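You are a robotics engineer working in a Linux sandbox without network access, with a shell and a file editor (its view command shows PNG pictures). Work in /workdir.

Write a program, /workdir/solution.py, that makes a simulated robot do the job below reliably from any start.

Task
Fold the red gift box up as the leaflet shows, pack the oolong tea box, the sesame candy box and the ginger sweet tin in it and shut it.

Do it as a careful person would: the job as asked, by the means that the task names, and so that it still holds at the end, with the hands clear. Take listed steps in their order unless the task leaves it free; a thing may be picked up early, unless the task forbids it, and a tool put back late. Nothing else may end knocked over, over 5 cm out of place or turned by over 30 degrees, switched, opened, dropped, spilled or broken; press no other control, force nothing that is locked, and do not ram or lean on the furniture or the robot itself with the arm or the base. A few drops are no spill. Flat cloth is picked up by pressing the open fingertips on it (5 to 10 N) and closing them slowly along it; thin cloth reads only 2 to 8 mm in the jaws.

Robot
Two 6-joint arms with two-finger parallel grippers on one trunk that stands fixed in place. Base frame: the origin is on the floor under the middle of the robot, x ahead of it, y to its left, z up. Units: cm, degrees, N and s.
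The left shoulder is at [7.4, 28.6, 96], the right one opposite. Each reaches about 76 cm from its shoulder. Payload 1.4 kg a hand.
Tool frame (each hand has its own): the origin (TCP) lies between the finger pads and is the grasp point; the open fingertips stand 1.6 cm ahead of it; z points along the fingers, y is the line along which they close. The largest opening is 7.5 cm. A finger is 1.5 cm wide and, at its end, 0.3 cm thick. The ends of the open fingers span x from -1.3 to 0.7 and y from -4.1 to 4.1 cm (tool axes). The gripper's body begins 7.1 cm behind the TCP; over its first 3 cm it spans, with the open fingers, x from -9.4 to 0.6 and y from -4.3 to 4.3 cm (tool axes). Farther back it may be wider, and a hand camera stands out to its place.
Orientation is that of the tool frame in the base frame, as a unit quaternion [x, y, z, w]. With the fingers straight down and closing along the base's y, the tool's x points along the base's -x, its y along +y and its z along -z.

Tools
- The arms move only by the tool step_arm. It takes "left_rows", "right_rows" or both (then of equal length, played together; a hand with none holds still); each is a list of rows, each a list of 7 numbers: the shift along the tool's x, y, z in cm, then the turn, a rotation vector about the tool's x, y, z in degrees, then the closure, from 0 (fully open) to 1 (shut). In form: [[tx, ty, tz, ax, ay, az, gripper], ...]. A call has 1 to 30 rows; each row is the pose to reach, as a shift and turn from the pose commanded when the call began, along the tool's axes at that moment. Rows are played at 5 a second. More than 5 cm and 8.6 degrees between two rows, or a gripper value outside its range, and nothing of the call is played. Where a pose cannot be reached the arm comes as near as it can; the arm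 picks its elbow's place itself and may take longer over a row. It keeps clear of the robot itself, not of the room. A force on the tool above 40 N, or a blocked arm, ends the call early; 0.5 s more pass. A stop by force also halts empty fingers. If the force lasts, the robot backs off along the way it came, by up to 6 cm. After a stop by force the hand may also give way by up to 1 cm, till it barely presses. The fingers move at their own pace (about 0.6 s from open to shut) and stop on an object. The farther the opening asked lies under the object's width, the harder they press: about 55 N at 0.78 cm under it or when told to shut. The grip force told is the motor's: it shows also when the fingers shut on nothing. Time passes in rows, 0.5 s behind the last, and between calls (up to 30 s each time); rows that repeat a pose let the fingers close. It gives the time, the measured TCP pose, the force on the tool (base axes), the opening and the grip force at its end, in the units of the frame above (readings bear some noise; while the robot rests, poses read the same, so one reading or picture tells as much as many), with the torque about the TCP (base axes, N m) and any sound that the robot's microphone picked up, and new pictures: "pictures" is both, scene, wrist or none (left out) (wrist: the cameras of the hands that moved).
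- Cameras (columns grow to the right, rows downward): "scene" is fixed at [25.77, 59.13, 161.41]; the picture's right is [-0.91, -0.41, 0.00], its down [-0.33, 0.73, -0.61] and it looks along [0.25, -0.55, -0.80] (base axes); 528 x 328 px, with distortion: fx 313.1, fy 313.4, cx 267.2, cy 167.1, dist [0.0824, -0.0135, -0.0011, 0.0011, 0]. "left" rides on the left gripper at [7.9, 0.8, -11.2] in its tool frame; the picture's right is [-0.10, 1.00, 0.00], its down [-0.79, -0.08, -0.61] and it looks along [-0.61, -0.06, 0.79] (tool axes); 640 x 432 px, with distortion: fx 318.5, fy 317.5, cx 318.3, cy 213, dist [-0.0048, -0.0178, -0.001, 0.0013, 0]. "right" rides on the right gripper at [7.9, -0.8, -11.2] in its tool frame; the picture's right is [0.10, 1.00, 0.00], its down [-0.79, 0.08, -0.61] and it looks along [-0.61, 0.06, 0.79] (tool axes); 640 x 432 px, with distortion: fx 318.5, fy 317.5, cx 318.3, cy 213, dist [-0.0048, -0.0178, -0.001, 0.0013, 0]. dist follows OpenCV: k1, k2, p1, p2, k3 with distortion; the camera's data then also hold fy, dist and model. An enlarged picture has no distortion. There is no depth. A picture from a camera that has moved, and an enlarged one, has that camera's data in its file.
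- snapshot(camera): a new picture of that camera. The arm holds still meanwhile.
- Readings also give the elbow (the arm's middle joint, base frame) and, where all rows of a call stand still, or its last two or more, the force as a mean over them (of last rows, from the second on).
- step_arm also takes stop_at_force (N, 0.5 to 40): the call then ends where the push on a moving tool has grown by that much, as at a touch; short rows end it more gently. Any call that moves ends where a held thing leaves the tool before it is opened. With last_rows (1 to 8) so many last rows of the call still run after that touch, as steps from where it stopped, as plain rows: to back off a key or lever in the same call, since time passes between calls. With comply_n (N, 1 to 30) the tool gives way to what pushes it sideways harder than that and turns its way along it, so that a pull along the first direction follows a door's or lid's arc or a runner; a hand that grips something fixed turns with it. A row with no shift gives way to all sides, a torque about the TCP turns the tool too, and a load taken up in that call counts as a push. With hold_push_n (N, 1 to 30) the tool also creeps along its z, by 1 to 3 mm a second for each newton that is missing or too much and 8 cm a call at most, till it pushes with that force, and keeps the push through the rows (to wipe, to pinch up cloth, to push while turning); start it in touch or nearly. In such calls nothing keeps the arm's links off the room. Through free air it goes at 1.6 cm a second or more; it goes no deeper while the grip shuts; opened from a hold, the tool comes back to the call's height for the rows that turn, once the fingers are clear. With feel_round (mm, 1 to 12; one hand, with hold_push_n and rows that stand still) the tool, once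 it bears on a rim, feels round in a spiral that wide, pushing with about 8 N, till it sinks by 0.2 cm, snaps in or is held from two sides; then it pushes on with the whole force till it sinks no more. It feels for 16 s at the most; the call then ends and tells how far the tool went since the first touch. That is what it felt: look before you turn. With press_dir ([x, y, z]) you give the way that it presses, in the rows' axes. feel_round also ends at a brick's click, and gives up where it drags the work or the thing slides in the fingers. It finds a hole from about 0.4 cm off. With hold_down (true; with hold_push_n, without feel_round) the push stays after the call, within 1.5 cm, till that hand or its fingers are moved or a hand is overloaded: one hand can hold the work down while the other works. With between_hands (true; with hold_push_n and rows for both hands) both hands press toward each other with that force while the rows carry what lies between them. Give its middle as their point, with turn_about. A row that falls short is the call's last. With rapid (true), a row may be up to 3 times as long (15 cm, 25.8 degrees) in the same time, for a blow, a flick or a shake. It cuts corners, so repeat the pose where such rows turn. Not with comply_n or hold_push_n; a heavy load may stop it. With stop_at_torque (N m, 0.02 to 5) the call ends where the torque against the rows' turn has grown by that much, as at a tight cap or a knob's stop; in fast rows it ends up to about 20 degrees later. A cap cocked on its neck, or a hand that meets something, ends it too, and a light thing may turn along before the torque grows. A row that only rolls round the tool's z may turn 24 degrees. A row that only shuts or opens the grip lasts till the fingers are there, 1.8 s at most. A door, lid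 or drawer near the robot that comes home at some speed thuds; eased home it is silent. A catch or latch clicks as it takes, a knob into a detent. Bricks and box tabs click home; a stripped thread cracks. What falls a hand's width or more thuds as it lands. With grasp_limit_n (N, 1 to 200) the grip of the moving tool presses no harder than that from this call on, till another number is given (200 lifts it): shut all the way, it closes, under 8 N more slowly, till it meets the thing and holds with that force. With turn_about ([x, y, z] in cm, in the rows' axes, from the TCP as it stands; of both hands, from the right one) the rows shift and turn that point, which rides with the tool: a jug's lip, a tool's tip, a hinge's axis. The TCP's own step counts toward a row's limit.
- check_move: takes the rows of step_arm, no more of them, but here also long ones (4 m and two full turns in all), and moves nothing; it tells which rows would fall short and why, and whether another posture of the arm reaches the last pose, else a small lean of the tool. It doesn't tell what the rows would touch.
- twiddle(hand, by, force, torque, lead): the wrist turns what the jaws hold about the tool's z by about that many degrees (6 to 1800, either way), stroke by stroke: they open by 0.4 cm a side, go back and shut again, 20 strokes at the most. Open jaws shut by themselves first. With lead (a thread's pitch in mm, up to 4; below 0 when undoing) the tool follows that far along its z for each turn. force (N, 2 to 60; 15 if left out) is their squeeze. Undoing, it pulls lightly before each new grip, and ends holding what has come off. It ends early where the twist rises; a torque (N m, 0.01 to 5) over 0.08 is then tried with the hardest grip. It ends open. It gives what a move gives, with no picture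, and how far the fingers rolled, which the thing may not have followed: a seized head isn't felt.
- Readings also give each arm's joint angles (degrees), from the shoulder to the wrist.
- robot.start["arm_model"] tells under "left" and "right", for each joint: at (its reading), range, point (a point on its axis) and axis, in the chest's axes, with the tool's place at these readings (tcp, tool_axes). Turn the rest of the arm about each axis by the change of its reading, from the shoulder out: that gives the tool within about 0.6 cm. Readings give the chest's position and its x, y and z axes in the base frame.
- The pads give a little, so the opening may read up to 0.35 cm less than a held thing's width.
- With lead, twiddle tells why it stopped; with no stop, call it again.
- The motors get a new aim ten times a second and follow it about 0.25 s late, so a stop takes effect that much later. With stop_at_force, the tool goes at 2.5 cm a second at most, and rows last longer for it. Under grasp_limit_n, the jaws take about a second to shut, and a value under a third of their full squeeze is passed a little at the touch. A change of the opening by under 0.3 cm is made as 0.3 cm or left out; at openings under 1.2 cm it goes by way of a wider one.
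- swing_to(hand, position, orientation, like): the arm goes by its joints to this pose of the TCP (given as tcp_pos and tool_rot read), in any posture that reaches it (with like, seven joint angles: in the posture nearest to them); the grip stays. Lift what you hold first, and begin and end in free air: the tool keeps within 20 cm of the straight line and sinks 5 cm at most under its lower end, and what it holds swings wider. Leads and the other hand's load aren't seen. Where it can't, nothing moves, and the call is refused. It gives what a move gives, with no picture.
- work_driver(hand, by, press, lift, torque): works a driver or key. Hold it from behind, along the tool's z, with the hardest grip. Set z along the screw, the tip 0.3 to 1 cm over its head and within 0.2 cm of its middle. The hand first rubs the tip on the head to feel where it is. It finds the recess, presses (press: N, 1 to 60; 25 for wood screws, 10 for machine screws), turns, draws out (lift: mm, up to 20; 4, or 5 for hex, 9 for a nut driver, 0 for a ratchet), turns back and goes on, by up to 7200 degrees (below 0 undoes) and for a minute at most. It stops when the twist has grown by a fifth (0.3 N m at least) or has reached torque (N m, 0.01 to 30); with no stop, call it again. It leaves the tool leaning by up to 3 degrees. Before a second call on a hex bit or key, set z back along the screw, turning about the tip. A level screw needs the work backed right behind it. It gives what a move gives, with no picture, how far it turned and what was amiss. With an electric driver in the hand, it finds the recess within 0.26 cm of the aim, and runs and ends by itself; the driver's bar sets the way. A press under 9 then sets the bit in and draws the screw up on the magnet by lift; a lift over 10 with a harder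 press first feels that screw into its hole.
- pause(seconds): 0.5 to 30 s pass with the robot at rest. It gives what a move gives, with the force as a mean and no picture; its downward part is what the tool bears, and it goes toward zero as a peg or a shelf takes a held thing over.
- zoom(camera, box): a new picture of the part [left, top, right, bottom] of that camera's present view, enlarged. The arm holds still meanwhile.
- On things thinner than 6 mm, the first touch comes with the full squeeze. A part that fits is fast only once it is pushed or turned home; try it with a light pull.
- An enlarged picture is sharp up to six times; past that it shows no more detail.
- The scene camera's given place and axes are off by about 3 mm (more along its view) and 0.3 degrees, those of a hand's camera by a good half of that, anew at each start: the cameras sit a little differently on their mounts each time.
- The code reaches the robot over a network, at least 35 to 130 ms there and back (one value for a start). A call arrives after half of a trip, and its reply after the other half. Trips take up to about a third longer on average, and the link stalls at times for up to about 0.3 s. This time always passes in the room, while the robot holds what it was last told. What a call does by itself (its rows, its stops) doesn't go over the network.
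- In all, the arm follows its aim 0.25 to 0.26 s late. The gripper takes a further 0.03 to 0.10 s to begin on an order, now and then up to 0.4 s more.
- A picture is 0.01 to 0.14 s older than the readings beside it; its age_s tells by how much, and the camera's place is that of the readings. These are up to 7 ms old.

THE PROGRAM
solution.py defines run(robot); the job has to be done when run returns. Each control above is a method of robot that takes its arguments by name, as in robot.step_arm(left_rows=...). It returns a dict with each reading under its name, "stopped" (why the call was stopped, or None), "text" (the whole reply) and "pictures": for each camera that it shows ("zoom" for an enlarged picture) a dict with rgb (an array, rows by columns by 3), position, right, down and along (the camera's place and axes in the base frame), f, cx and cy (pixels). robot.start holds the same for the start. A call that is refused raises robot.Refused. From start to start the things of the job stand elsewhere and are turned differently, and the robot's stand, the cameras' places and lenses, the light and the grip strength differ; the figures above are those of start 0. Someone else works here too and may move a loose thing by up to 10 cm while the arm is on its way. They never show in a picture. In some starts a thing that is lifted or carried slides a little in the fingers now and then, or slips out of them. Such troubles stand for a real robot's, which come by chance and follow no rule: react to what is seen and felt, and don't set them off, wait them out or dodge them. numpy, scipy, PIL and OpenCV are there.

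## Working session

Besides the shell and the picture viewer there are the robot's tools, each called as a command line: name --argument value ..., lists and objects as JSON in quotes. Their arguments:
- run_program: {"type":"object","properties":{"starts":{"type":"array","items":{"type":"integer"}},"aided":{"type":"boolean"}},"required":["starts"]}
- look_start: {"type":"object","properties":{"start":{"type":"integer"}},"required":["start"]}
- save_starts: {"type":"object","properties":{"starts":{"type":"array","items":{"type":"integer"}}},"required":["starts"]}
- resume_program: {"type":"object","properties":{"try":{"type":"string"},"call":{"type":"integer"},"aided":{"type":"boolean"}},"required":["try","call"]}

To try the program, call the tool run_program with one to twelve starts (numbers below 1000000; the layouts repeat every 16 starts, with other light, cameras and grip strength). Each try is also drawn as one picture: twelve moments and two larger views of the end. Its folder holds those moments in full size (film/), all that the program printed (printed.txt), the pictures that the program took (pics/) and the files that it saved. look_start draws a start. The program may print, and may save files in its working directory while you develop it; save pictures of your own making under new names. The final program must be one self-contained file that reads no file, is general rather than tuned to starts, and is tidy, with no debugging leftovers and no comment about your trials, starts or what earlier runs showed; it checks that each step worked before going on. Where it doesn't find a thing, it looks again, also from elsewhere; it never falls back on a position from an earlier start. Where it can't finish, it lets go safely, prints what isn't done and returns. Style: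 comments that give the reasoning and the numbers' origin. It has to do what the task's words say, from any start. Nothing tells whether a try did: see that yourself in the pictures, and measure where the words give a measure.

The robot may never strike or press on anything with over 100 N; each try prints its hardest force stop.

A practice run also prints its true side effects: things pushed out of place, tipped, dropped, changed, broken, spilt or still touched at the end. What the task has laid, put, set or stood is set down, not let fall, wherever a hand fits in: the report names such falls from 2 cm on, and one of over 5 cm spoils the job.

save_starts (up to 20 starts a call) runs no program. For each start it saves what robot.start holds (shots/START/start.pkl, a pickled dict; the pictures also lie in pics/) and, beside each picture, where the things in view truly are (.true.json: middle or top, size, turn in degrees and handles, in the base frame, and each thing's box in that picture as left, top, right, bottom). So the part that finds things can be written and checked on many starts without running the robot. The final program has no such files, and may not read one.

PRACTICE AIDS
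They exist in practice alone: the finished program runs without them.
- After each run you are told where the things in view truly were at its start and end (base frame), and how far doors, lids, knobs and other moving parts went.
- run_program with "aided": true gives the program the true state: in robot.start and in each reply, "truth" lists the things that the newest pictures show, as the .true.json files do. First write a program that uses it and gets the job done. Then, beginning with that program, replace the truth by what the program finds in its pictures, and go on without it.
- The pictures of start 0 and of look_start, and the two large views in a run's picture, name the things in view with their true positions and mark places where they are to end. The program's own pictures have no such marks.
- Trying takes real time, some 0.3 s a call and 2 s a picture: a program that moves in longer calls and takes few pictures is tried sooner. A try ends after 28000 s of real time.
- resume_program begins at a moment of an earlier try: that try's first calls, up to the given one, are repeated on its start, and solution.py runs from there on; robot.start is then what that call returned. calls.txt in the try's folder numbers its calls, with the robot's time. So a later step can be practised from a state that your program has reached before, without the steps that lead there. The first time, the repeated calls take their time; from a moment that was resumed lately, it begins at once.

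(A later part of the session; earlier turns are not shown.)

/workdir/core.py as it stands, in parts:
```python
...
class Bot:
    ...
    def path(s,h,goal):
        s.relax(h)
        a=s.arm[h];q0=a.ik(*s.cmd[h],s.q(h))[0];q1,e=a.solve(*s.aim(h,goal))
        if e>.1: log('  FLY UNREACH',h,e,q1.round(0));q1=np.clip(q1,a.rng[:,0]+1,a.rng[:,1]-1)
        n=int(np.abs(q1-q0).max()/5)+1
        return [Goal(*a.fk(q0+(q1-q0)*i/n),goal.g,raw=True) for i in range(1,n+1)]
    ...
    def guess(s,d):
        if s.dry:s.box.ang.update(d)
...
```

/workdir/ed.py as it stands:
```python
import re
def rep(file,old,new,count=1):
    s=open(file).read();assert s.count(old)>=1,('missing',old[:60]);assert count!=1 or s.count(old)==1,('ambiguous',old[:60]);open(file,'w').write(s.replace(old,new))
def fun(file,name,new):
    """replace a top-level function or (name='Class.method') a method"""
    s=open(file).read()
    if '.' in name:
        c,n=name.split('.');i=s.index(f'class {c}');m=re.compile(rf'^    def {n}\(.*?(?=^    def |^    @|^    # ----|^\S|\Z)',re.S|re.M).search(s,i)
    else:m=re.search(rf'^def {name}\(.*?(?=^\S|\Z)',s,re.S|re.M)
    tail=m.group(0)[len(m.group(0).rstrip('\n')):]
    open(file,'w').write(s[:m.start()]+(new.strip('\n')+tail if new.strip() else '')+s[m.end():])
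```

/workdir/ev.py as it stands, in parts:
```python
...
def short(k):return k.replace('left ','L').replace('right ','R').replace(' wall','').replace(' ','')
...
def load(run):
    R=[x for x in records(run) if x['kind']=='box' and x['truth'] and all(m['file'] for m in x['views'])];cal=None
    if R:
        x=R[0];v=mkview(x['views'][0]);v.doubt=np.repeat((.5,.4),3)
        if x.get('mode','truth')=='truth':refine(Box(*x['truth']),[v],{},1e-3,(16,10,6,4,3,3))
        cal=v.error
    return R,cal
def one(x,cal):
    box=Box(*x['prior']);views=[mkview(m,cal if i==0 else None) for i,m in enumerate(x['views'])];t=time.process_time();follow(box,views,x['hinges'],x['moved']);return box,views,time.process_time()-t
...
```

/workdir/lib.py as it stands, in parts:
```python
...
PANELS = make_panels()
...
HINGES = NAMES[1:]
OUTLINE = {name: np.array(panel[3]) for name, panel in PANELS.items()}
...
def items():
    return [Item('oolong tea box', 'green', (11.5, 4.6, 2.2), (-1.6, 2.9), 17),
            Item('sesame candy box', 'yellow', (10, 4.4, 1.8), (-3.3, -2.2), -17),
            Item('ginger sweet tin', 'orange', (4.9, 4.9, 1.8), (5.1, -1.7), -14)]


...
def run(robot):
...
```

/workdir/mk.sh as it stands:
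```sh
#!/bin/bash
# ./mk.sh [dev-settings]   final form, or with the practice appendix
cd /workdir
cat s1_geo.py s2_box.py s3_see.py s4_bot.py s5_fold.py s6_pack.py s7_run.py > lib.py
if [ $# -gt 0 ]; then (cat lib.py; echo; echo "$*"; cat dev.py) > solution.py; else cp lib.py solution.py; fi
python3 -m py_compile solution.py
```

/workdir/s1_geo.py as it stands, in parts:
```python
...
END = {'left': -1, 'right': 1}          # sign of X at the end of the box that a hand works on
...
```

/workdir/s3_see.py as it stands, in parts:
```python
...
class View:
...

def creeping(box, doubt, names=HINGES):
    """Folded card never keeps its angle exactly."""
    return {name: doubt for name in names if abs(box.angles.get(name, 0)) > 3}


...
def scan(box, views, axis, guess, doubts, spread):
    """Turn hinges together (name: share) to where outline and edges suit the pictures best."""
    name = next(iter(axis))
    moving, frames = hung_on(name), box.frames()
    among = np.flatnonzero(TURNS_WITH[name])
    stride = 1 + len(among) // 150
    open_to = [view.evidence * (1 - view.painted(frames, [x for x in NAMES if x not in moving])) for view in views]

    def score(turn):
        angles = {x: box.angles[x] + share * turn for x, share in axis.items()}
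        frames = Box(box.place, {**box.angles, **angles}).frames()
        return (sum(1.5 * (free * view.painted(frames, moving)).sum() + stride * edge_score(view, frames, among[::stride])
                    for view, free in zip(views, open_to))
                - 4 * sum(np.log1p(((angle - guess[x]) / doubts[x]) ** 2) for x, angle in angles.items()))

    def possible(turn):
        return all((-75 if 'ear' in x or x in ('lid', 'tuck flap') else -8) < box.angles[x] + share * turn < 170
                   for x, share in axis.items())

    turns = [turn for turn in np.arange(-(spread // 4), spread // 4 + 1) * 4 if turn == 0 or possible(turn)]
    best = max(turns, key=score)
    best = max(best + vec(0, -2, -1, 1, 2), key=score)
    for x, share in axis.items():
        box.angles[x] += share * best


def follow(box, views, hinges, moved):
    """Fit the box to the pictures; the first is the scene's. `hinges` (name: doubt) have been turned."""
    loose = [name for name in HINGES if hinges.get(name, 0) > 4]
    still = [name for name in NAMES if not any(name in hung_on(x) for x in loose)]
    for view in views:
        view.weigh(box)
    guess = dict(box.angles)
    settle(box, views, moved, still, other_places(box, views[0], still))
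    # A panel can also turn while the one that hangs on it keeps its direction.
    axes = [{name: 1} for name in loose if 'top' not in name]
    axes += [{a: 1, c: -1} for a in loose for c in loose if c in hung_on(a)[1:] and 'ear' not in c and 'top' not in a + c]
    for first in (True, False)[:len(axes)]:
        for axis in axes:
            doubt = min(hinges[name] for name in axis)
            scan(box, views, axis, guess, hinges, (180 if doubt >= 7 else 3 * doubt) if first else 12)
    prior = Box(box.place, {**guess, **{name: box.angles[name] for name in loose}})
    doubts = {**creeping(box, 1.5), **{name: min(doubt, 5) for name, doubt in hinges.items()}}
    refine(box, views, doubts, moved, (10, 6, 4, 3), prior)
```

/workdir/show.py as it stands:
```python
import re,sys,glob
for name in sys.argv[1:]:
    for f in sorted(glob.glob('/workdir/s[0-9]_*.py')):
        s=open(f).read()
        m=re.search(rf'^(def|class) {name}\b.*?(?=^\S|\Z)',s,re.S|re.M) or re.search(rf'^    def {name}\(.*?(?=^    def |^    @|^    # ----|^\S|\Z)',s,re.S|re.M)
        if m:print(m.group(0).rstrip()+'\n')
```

View /workdir/v.png

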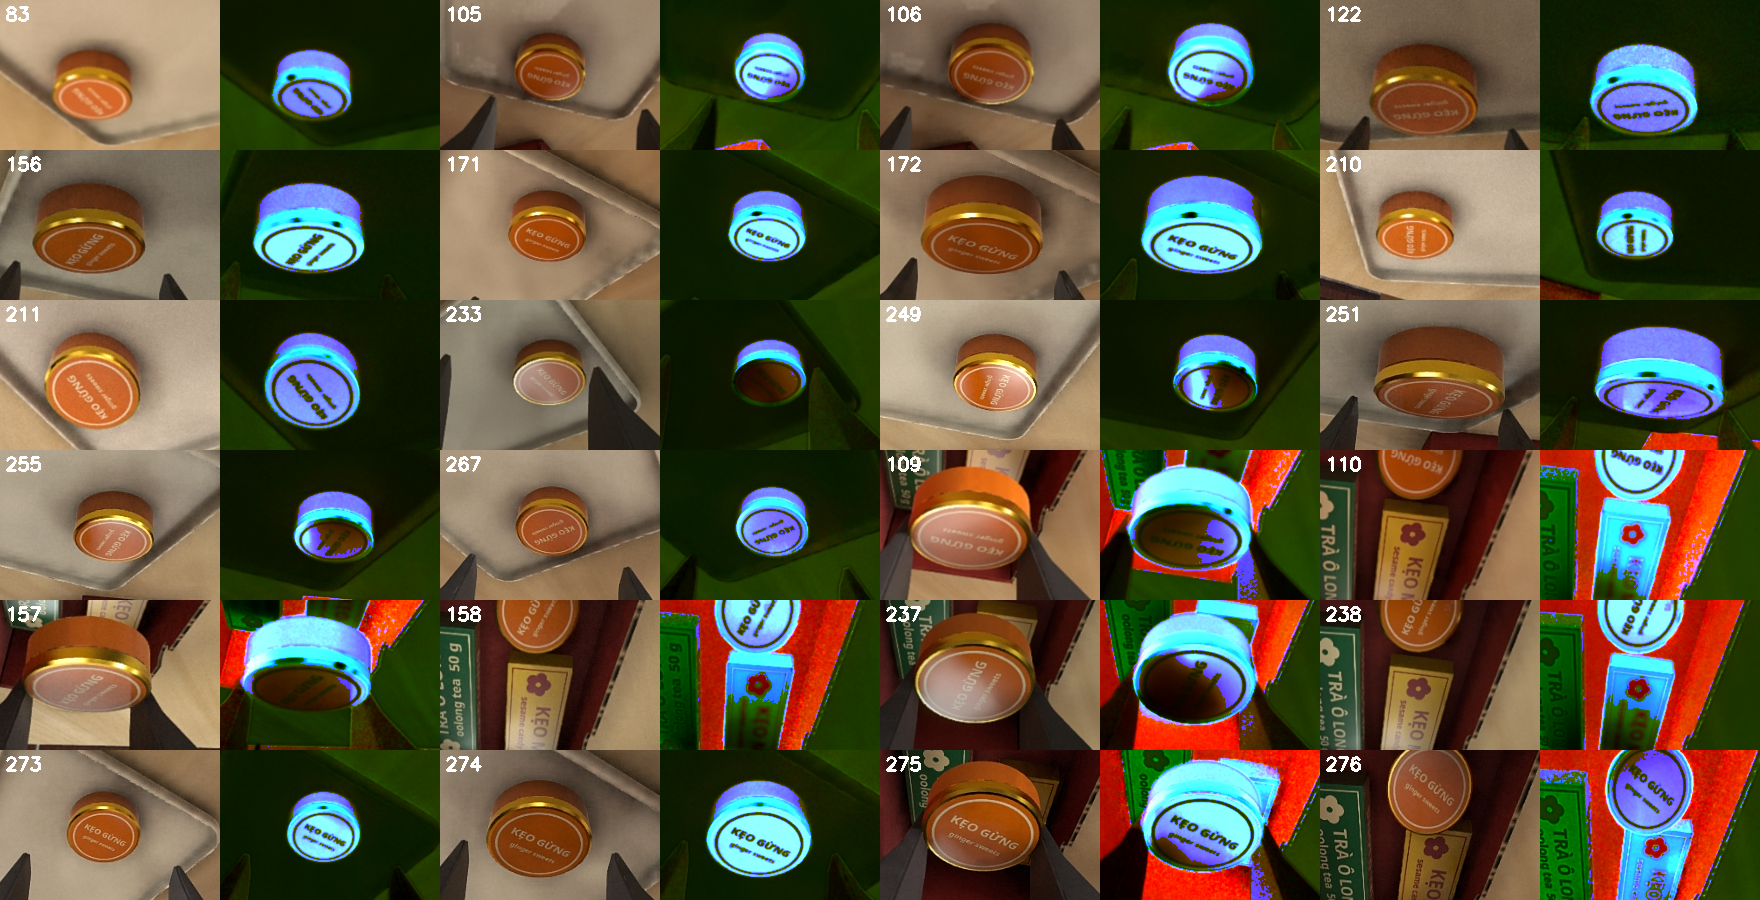

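```bash
cd /workdir; python3 -c "
from lib import *
print(OUTLINE['right lid wing'].tolist(),OUTLINE['tuck flap'].tolist())"; sed -n '/^ 947 /,/^ 966 /p' runs/085_start69/log.txt | sed 's/  */ /g' | cut -c1-110; python3 - <<'E'
import glob,pickle,collections,numpy as np
from pic import records
S=collections.defaultdict(list)
for r in sorted(glob.glob('runs/08[45]_*')):
    f=open(r+'/rec.pkl','rb')
    while f.peek(1):
        x=pickle.load(f)
        if x['kind']!='box' or not x['truth']:continue
        for k,d in x['hinges'].items():
            if k not in x['stale'] and d>4:S[x['where'].split(':')[0],k.replace('left ','').replace('right ',''),d].append(x['truth'][1][k]-x['prior'][1][k])
for k,v in S.items():v=np.sort(v).round();print(k,len(v),v[:3],v[-4:])
E
```

```text
[[9.18, 13.4], [10.7, 13.8], [12.2, 14.8], [13.8, 16.7], [15.15, 18.8], [15.15, 23.0], [9.18, 25.15]] [[8.85, 25.72], [8.85, 29.6], [8.67, 30.52], [8.15, 31.3], [7.37, 31.82], [6.45, 32.0], [-6.45, 32.0], [-7.37, 31.82], [-8.15, 31.3], [-8.67, 30.52], [-8.85, 29.6], [-8.85, 25.72]]
 947 1560.5 see stroke:1726 [ 41.6 11.3 -91.4] err [-0. 0. -0.4] Lwalltop=90(84) Linner=90(95) Rlidwing=1(-0) 
 948 1562.7 go stroke:1727 r tip [13.3 9.1 12.2] goal [13.4 9. 11.7] F [-0.2 2.2 0. ] w 0.00 g 12
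 949 1563.7 go stroke:1729 r tip [13.5 6.7 11.6] goal [13.8 8. 11.8] F [-0.2 4. -0.6] w 0.00 g 12
 950 1564.5 go stroke:1729 r tip [13.6 6.6 11.9] goal [13.8 7. 11.8] F [ 0.8 2.7 -0.8] w 0.00 g 12
 951 1565.3 go stroke:1729 r tip [13.6 6. 12. ] goal [13.6 5.9 11.8] F [-1.4 3.6 -0.8] w 0.00 g 12
 952 1566.1 go stroke:1729 r tip [13.2 5.4 12. ] goal [13.3 5.1 11.8] F [-0.4 3.9 -0.9] w 0.00 g 12
 953 1566.9 go stroke:1729 r tip [12.9 5.2 12. ] goal [12.8 4.5 11.8] F [ 1.5 4.2 -0.3] w 0.00 g 12
 954 1567.7 go stroke:1729 r tip [12.4 4.9 12.1] goal [12.2 4.1 11.9] F [ 2. 3.5 -0.7] w 0.00 g 12
 955 1568.5 go stroke:1729 r tip [11.8 4.3 12.2] goal [11.7 3.7 11.9] F [1.5 4.1 0. ] w 0.00 g 12
 956 1569.8 go stroke:1729 r tip [11.5 3.9 12.3] goal [11. 3.3 12. ] F [3. 3.9 0.3] w 0.00 g 12
 957 1570.8 go stroke:1729 r tip [11. 3.9 12.1] goal [10.3 3.1 12.1] F [7.5 2.2 1.6] w 0.00 g 12
 958 1571.5 go stroke:1729 r tip [10.4 3.9 12.3] goal [ 9.6 3. 12.2] F [ 4.9 4.8 -0.9] w 0.00 g 12
 959 1572.4 go stroke:1729 r tip [ 9.7 3.9 12.2] goal [ 8.8 3.1 12.3] F [ 7.2 4.6 -1.1] w 0.00 g 12
 960 1573.2 go stroke:1729 r tip [ 6.6 1.4 12.2] goal [ 8. 3.3 12.3] F [ 2.9 -3.3 0.1] w 0.00 g 12
 961 1574.2 go stroke:1729 r tip [ 5.7 2.3 13.1] goal [ 7.2 3.6 12.4] F [-0.9 -0.1 -0.8] w 0.00 g 12
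 962 1575.2 go stroke:1729 r tip [ 6.3 4.1 12.7] goal [ 6.5 4.1 12.4] F [ 1.8 -2.4 1.2] w 0.00 g 12
 963 1576.0 go stroke:1729 r tip [ 6.2 5. 12.5] goal [ 5.9 4.8 12.3] F [ 2.1 -2.1 1.5] w 0.00 g 12
 966 1576.0 see stroke:1732 [ 41.6 11.8 -90.3] err [-0.1 0.1 -0.3] lid=-8(-9) Lwalltop=90(84) Linner=90(95) Rl
('lift_front', 'front wall', 10) 22 [ 6.  6. 10.] [20. 20. 21. 24.]
('fold_front', 'front wall', 12) 23 [-0.  0.  0.] [3. 3. 3. 5.]
('fold_front', 'front ear', 10) 45 [-6. -6. -2.] [7. 7. 7. 7.]
('hold_floor', 'front wall', 7) 23 [-11. -10. -10.] [-4. -2. -1. -0.]
('lift_lid', 'lid', 5) 23 [-3. -3. -2.] [2. 2. 3. 4.]
('turn_page', 'back wall', 20) 23 [-10.  -9.  -6.] [-1. -1. -1.  0.]
('turn_page', 'lid', 5) 23 [-2. -1. -1.] [3. 3. 4. 4.]
('prebend_back', 'back wall', 15) 12 [-7. -3. -3.] [2. 5. 8. 8.]
('prebend_back', 'lid', 8) 12 [-13. -12.  -7.] [-5.  2.  4.  4.]
('push_back_wall', 'back wall', 30) 36 [-23. -18. -17.] [11. 11. 12. 13.]
('push_back_wall', 'lid', 7) 20 [-2. -1. -1.] [1. 1. 1. 2.]
('overfold_back', 'back wall', 7) 127 [-5. -5. -4.] [4. 5. 5. 8.]
('overfold_back', 'lid', 8) 69 [-6. -4. -4.] [3. 8. 8. 8.]
('fold_back', 'back wall', 12) 34 [-5. -5. -5.] [4. 4. 4. 4.]
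('fold_back', 'lid', 8) 34 [-13. -13. -12.] [-4. -4. -3. -2.]
('fold_back', 'back ear', 10) 68 [-28. -28. -25.] [5. 5. 6. 8.]
('fold_back', 'front wall', 8) 34 [-3. -2. -1.] [5. 6. 6. 7.]
('__init__', 'front wall', 6) 73 [-10. -10. -10.] [2. 2. 2. 2.]
('stroke', 'back ear', 6) 52 [-27. -21. -12.] [3. 3. 3. 4.]
('stroke', 'back ear', 30) 49 [-78. -74. -69.] [4. 4. 6. 8.]
('stroke', 'back ear', 8) 49 [-2.  1.  2.] [16. 16. 16. 16.]
('stroke', 'back ear', 15) 49 [-11. -10.  -7.] [7. 7. 7. 8.]
('stroke', 'front ear', 6) 42 [-1. -1. -1.] [1. 1. 1. 4.]
('stroke', 'front ear', 30) 42 [-8. -7. -5.] [ 7.  7.  8. 15.]
('stroke', 'front ear', 15) 42 [-0. -0. -0.] [10. 10. 13. 16.]
('lift_side', 'inner wall', 20) 41 [-24. -18. -13.] [11. 14. 16. 24.]
('raise_side', 'outer wall', 25) 44 [-50. -50. -39.] [12. 13. 13. 15.]
('raise_side', 'wall top', 5) 44 [-9. -9. -5.] [ 5.  8.  9. 16.]
('raise_side', 'inner wall', 20) 44 [-48. -38. -32.] [ 3.  5. 37. 38.]
('stroke', 'front ear', 8) 33 [-6. -6. -4.] [23. 44. 53. 58.]
('twist_tuck', 'lid', 8) 22 [-7. -7. -6.] [ 8. 10. 10. 11.]
('twist_tuck', 'tuck flap', 15) 22 [-6. -3. -2.] [8. 8. 8. 9.]
('end_wall', 'outer wall', 25) 18 [2. 2. 2.] [ 4.  4.  4. 43.]
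('end_wall', 'wall top', 15) 19 [-9. -8. -8.] [44. 44. 44. 57.]
('end_wall', 'inner wall', 25) 19 [-28. -26. -26.] [-4. 25. 25. 30.]
('prebend_back', 'back wall', 12) 11 [-1.  2.  2.] [4. 4. 5. 5.]
('prebend_back', 'lid', 6) 11 [-14.  -9.  -9.] [-5. -5. -5. -5.]
('push_back_wall', 'lid', 6) 16 [-2. -1. -1.] [0. 1. 1. 1.]
('overfold_back', 'lid', 6) 58 [-5. -5. -5.] [3. 3. 3. 3.]
('stroke', 'lid wing', 6) 10 [-0. -0.  0.] [0. 1. 1. 1.]
('stroke', 'lid wing', 30) 11 [-113.  -84.  -79.] [-1. -0.  1.  2.]
('stroke', 'lid wing', 8) 6 [-4.  2.  5.] [ 5.  6.  7. 10.]
('stroke', 'lid wing', 15) 11 [-54. -52. -52.] [5. 7. 8. 9.]
('close_lid', 'lid', 15) 20 [6. 8. 8.] [18. 22. 23. 33.]
('close_lid', 'tuck flap', 20) 37 [-65. -61. -61.] [ 5.  5.  6. 11.]
('close_lid', 'lid', 30) 17 [-59. -58. -54.] [-15.  -5.  -5.  -5.]
('hold', 'front wall', 8) 4 [-10. -10. -10.] [-10. -10. -10. -10.]
```

```bash
cd /workdir; grep -l "close_lid" runs/*/log.txt | tr '\n' ' '; sed -n '/STEP 14/,$p' runs/085_start65/log.txt | grep -v "joints allow" | sed 's/  */ /g; s/Lwalltop[^ ]* //;s/Rwalltop[^ ]* //;s/Linner[^ ]* //;s/Rinner[^ ]* //; s/true tip.*//' | grep -v " go " | cut -c1-170 | head -50
```

```text
runs/085_start65/log.txt runs/085_start68/log.txt runs/085_start69/log.txt runs/085_start72/log.txt  976 1504.7 === STEP 14 shut real 3227
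 976 1504.7 place shut:2155 [ 41. 11. -92.]
 979 1507.9 see hold:1369 [ 40.6 10.2 -93.9] err [ 0.1 -0.2 -0.6] lid=-9(3) tuckflap=153(50) Rlidwing=151(34) hits [90]
 989 1522.6 lid=4 Llidwing=90 tuckflap=85 Rlidwing=34 tilt 0 
 991 1522.6 see close_lid:2127 [ 40.5 10.4 -93.9] err [ 0. -0. -0.6] back=95(90) lid=-4(4) tuckflap=153(85) Rlidwing=151(34) hits [172, 9]
 991 1522.6 learn close_lid:2127 left hits 9 [-0.1 0. 0. 0. 0.3 -0.2]
 995 1524.2 back=90 lid=4 Llidwing=90 tuckflap=91 Rlidwing=34 tilt 0 
1000 1527.0 back=89 lid=-0 Llidwing=90 tuckflap=144 Rlidwing=34 tilt 0 
1005 1529.9 back=89 lid=-2 Llidwing=90 tuckflap=108 Rlidwing=34 tilt 0 
1010 1531.9 back=89 lid=-5 Llidwing=90 tuckflap=110 Rlidwing=34 tilt 0 
1014 1533.6 back=89 lid=-2 Llidwing=90 tuckflap=112 Rlidwing=34 tilt 0 
1019 1536.0 back=90 lid=5 Llidwing=90 tuckflap=108 Rlidwing=34 tilt 0 
1023 1537.8 back=91 lid=10 Llidwing=90 tuckflap=111 Rlidwing=34 tilt 0 
1028 1540.3 back=91 lid=21 Llidwing=90 tuckflap=114 Rlidwing=30 tilt 1 
1033 1542.6 back=91 lid=26 Llidwing=90 tuckflap=120 Rlidwing=25 tilt 0 
1038 1545.1 back=91 lid=35 Llidwing=90 tuckflap=124 Rlidwing=15 tilt 0 
1043 1547.1 back=91 lid=62 Llidwing=90 tuckflap=114 Rlidwing=-7 tilt 0 
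1045 1547.1 see close_lid:2136 [ 39.1 10.4 -94.3] err [ 0. -0.1 -1.1] lid=61(62) tuckflap=123(114) Rlidwing=151(-7) hits [119, 16]
1045 1547.1 learn close_lid:2136 left hits 16 [ 0.2 0.2 -0.4 0.7 0.2 0.1]
1049 1549.2 back=91 lid=68 Llidwing=90 tuckflap=110 Rlidwing=-11 tilt 0 
1050 1550.3 ! close_lid:2138 ['l'] stopped in row 1 (left hand): the held thing left the tool; the commanded pose is now the measured one stopped in row 1 (left hand): th
1054 1551.3 back=91 lid=72 Llidwing=90 tuckflap=108 Rlidwing=-13~ tilt 0 
1058 1553.0 back=91 lid=68 Llidwing=90 tuckflap=104 Rlidwing=-12 tilt 0 
1063 1555.1 back=91 lid=77 Llidwing=90 tuckflap=100 Rlidwing=-18 tilt 0 
1068 1557.0 back=91 lid=89 Llidwing=90 tuckflap=91 Rlidwing=-27 tilt 0 
1074 1592.7 back=90 lid=83 Llidwing=90 tuckflap=96 Rlidwing=-22 tilt 0 
1076 1592.7 see close_lid:2150 [ 38.4 10.7 -93.7] err [ 0. -0. -0.4] lid=45(83) tuckflap=113(96) Rlidwing=151(-22) hits [101, 12]
1076 1592.7 learn close_lid:2150 left hits 12 [-0.3 -0. 0.1 -0.1 0.3 -0.6]
1080 1595.3 back=90 lid=83 Llidwing=90 tuckflap=96 Rlidwing=-22 tilt 0 
1082 1595.3 see close_lid:2127 [ 38.5 10.7 -93.6] err [ 0. -0. -0.4] lid=45(83) tuckflap=113(96) Rlidwing=151(-22) hits [83, 14]
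1082 1595.3 learn close_lid:2127 left hits 14 [-0.2 -0. 0.1 -0.1 -0.2 -1.2]
1086 1596.9 back=90 lid=83 Llidwing=90 tuckflap=96 Rlidwing=-22 tilt 0 
1091 1599.0 back=90 lid=83 Llidwing=90 tuckflap=96 Rlidwing=-22 tilt 0 
1096 1600.8 back=90 lid=83 Llidwing=90 tuckflap=96 Rlidwing=-22 tilt 0 
1101 1602.7 back=90 lid=83 Llidwing=90 tuckflap=96 Rlidwing=-22 tilt 0 
1105 1604.4 back=90 lid=83 Llidwing=90 tuckflap=96 Rlidwing=-22 tilt 0 
1109 1606.5 back=90 lid=83 Llidwing=90 tuckflap=96 Rlidwing=-22 tilt 0 
1114 1608.9 back=90 lid=83 Llidwing=90 tuckflap=96 Rlidwing=-22 tilt 0 
1119 1611.0 back=90 lid=83 Llidwing=90 tuckflap=96 Rlidwing=-22 tilt 0 
1121 1611.0 see close_lid:2136 [ 38.5 10.7 -93.5] err [ 0.1 -0. -0.2] lid=46(83) tuckflap=118(96) Rlidwing=151(-22) hits [83, 10]
1121 1611.0 learn close_lid:2136 left hits 10 [-0.1 -0. 0. -0.1 -0.2 -0.1]
1125 1613.0 back=90 lid=83 Llidwing=90 tuckflap=96 Rlidwing=-22 tilt 0 
1130 1614.9 back=90 lid=88 Llidwing=90 tuckflap=92 Rlidwing=-26 tilt 0 
1134 1616.8 back=90 lid=82 Llidwing=90 tuckflap=97 Rlidwing=-22 tilt 0 
1139 1618.6 back=90 lid=85 Llidwing=90 tuckflap=94 Rlidwing=-24 tilt 0 
1144 1620.5 back=90 lid=90 Llidwing=90 tuckflap=90 Rlidwing=-27 tilt 0 
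1148 1622.1 back=90 lid=90 Llidwing=90 tuckflap=90 Rlidwing=-30 tilt 0 
1153 1656.4 back=89 lid=83 Llidwing=90 tuckflap=95 Rlidwing=-22 tilt 0 
1155 1656.4 see close_lid:2150 [ 38.9 10.4 -93.1] err [ 0.1 -0. 0.1] back=94(89) lid=61(83) tuckflap=101(95) Rlidwing=151(-22) hits [76, 37]
1159 1659.9 back=89 lid=83 Llidwing=90 tuckflap=95 Rlidwing=-22 tilt 0 
```

```bash
cd /workdir; cat > /tmp/e3.py <<'E'
from ed import *
rep('s3_see.py',"""    def possible(turn):
        return all((-75 if 'ear' in x or x in ('lid', 'tuck flap') else -8) < box.angles[x] + share * turn < 170
                   for x, share in axis.items())
""","""    def possible(x, angle):
        # A flap laid flat on the lid would not show, so it would suit any picture.
        highest = guess[x] + 25 if PANELS[x][0] == 'lid' else 170
        return (-75 if 'ear' in x or x in ('lid', 'tuck flap') else -30 if 'wing' in x else -8) < angle < highest
""")
rep('s3_see.py',"""    turns = [turn for turn in np.arange(-(spread // 4), spread // 4 + 1) * 4 if turn == 0 or possible(turn)]
""","""    turns = [turn for turn in np.arange(-(spread // 4), spread // 4 + 1) * 4
             if turn == 0 or all(possible(x, box.angles[x] + share * turn) for x, share in axis.items())]
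""")
rep('s3_see.py',"""    return {name: doubt for name in names if abs(box.angles.get(name, 0)) > 3}
""","""    return {name: doubt for name in names if abs(box.angles.get(name, 0)) > 3 and name not in locked(box)}
""")
rep('s3_see.py',"""def creeping(box""","""def locked(box):
    \"\"\"Once both side walls have clicked in, the four walls stand square.\"\"\"
    square = all(box.angles[hand + ' wall top'] > 80 for hand in END)
    return {name: 90 for name in ('front wall', 'back wall', 'left outer wall', 'right outer wall') if square}


def creeping(box""")
rep('s3_see.py',"""    loose = [name for name in HINGES if hinges.get(name, 0) > 4]
""","""    fixed = {} if any('top' in name for name in hinges) else locked(box)
    box.angles.update(fixed)
    hinges = {name: doubt for name, doubt in hinges.items() if name not in fixed}
    loose = [name for name in HINGES if hinges.get(name, 0) > 4]
""")
E
python3 /tmp/e3.py; ./mk.sh >/dev/null; python3 show.py end_wall; cat > ev2.py <<'E'
from ev import *
import multiprocessing as mp
def w2(run):
    R,cal=load(run);out=[];tuck=None
    for x in R:
        w=x['where'].split(':')[0];H=dict(x['hinges']);P=dict(x['prior'][1]);T=x['truth'][1]
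        if not(w in('twist_tuck','close_lid') and H or any('wing' in k for k in H)):continue
        for k in P:
            if k not in H and abs(P[k]-T[k])>25:P[k]=T[k]
        if w=='stroke':
            H['lid']=10
            if abs(P['lid']-T['lid'])>8 and max(H.values())==6:P['lid']=T['lid']
        if w=='close_lid' and H['tuck flap']==20 and H.get('lid',0)==15:P['tuck flap']=112;P['lid']=57
        x=dict(x,prior=(x['prior'][0],P),hinges=H);box,views,dt=one(x,cal);d=box.place-x['truth'][0]
        e={k:box.angles[k]-T[k] for k in H}
        if max(map(abs,e.values()))>6 or abs(d[:2]).max()>1:out.append('%s %d %s %s %s %s'%(run[-2:],x['n'],w[:6],d,' '.join('%s %.0f(%.0f g%.0f)'%(short(k),box.angles[k],T[k],P[k]) for k in H),[v.hits for v in views]))
        else:out.append('')
    return out
O=[o for l in mp.Pool(2).map(w2,[os.path.basename(r) for r in sorted(glob.glob('runs/085_*'))],1) for o in l]
print(len(O));print('\n'.join(o for o in O if o))
E
time python3 ev2.py
```

```text
def end_wall(b, hand):
    hinges = side_hinges(hand)
    if hand == 'right':
        b.grip.press(85)
    for push, radius in ((9, 2.5), (10, 2), (11, 2.5), (9, 2), (10, 2.5)):
        if b.angle(*hinges) < 15:
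            attempt(b, hand, lift_side, hand, push)
        if b.angle(*hinges) < 15:
            continue
        if b.angle(hinges[0]) < 20 and b.angle(*hinges[1:]) > 48:
            attempt(b, hand, hoist_side, hand)
        if hand == 'right' and b.angle('back wall') < 87.5 and b.angle(*hinges) < 125:
            attempt(b, hand, stand_back_wall, hand)
        if attempt(b, hand, roll_side, hand, radius) and attempt(b, hand, click_side, hand):
            b.box.angles.update(dict.fromkeys(hinges + [hand + ' front ear', hand + ' back ear', 'back wall'], 90.))
            b.park(hand)
            return
        outer, top, inner = (b.angle(name) for name in hinges)
        b.back_off(hand)
        b.see(hand, guess=dict(zip(hinges, ((.6 * max(outer - 10, 0), 25), (top, 15), (.65 * inner, 25)))))
    raise Stuck(f'the tabs of the {hand} wall do not click in')

89
65 969 stroke [ 0.9 -0.6  0.2] Rlidwing 81(60 g145) lid 14(11 g-12) [92, 17, 18]
65 975 stroke [ 0.8 -0.7 -0.3] Rlidwing 114(34 g88) lid 5(3 g-12) [93, 67, 15]
65 1045 close_ [ 0.7 -0.6 -1. ] lid 69(62 g57) tuckflap 118(114 g112) [98, 27]
65 1199 close_ [ 0.7 -0.4 -0.3] lid 70(68 g57) tuckflap 89(102 g112) [79, 56]
65 1201 close_ [ 0.7 -0.4 -0.2] lid 69(68 g57) tuckflap 88(102 g112) [79, 52]
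65 1291 close_ [ 0.7 -0.5 -0.3] lid 74(73 g88) tuckflap 91(101 g90) [89, 42]
68 905 stroke [ 1.  -1.1 -1.8] Llidwing 152(152 g150) lid -22(-18 g-18) [39, 14, 13]
69 882 stroke [ 0.2  0.4 -0.3] Llidwing 152(62 g141) lid 14(12 g-11) [92, 0, 15]
69 885 stroke [-6.2  1.9  0.3] Llidwing 167(62 g141) lid -16(12 g-11) [22, 5, 2]
69 1067 close_ [ 0.   0.3 -0.2] lid 61(56 g57) tuckflap 101(115 g112) [55, 30]
69 1197 close_ [-2.1  0.3 -0.9] lid 57(62 g57) tuckflap 107(77 g112) [17, 3]
70 750 twist_ [-0.   1.5 -0.2] lid -17(-18 g-12) tuckflap 50(52 g58) [143, 75, 17]
72 901 stroke [ 0.6 -0.4 -0.3] Rlidwing 160(153 g148) lid -29(-25 g-21) [162, 17, 25]
72 986 close_ [ 3.6 -0.3  0.6] lid 76(72 g57) tuckflap 21(57 g112) [19, 21]
72 1048 close_ [ 0.5 -0.3  0.4] lid 63(60 g57) tuckflap 78(62 g112) [77, 19]
72 1174 close_ [ 0.6 -0.3  0.6] lid 60(62 g57) tuckflap 71(61 g112) [85, 25]
real	0m47.845s
user	1m19.809s
sys	0m1.753s
```

```bash
cd /workdir; python3 pic.py 4 480 085_start65 975.0 975.1 930.0 930.1 085_start69 892.0 892.1 971.0 971.1 085_start68 961.0 961.1 085_start65 1076.0 1076.1; cat dbg.py | head -30
```

```text
import sys
from ev import *
def terms(run,n,name,angles):
    R,cal=load(run);x=min(R,key=lambda x:abs(x['n']-n));box,views,_=one(x,cal);T=Box(*x['truth'])
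    print(run,n,name,'true',round(T.angles[name]),'got',round(box.angles[name]))
    moving=hung_on(name);among=np.flatnonzero(TURNS_WITH[name]);frames=box.frames()
    op=[v.evidence*(1-v.painted(frames,[q for q in NAMES if q not in moving])) for v in views]
    for a in angles:
        F=Box(box.place,{**box.angles,name:a}).frames()
        print('  ',a,[(round(float(1.5*(f*v.painted(F,moving)).sum()),1),round(float(edge_score(v,F,among)),1),len(visible(F,v.camera(),v.red.shape,among)[0])) for v,f in zip(views,op)])
    return box,views,T
if __name__=='__main__':
    terms('084_start49',757,'left front ear',(0,45,80,86,90,94,100))
    terms('084_start55',716,'left front ear',(-3,45,90,140,146,150,170))
    terms('084_start49',745,'left front ear',(-3,45,90,140,146,150,170))
    terms('084_start49',802,'left inner wall',(25,31,34,37,40,50,109))
    terms('084_start48',459,'left back ear',(67,71,75,79,83,87,91))
```

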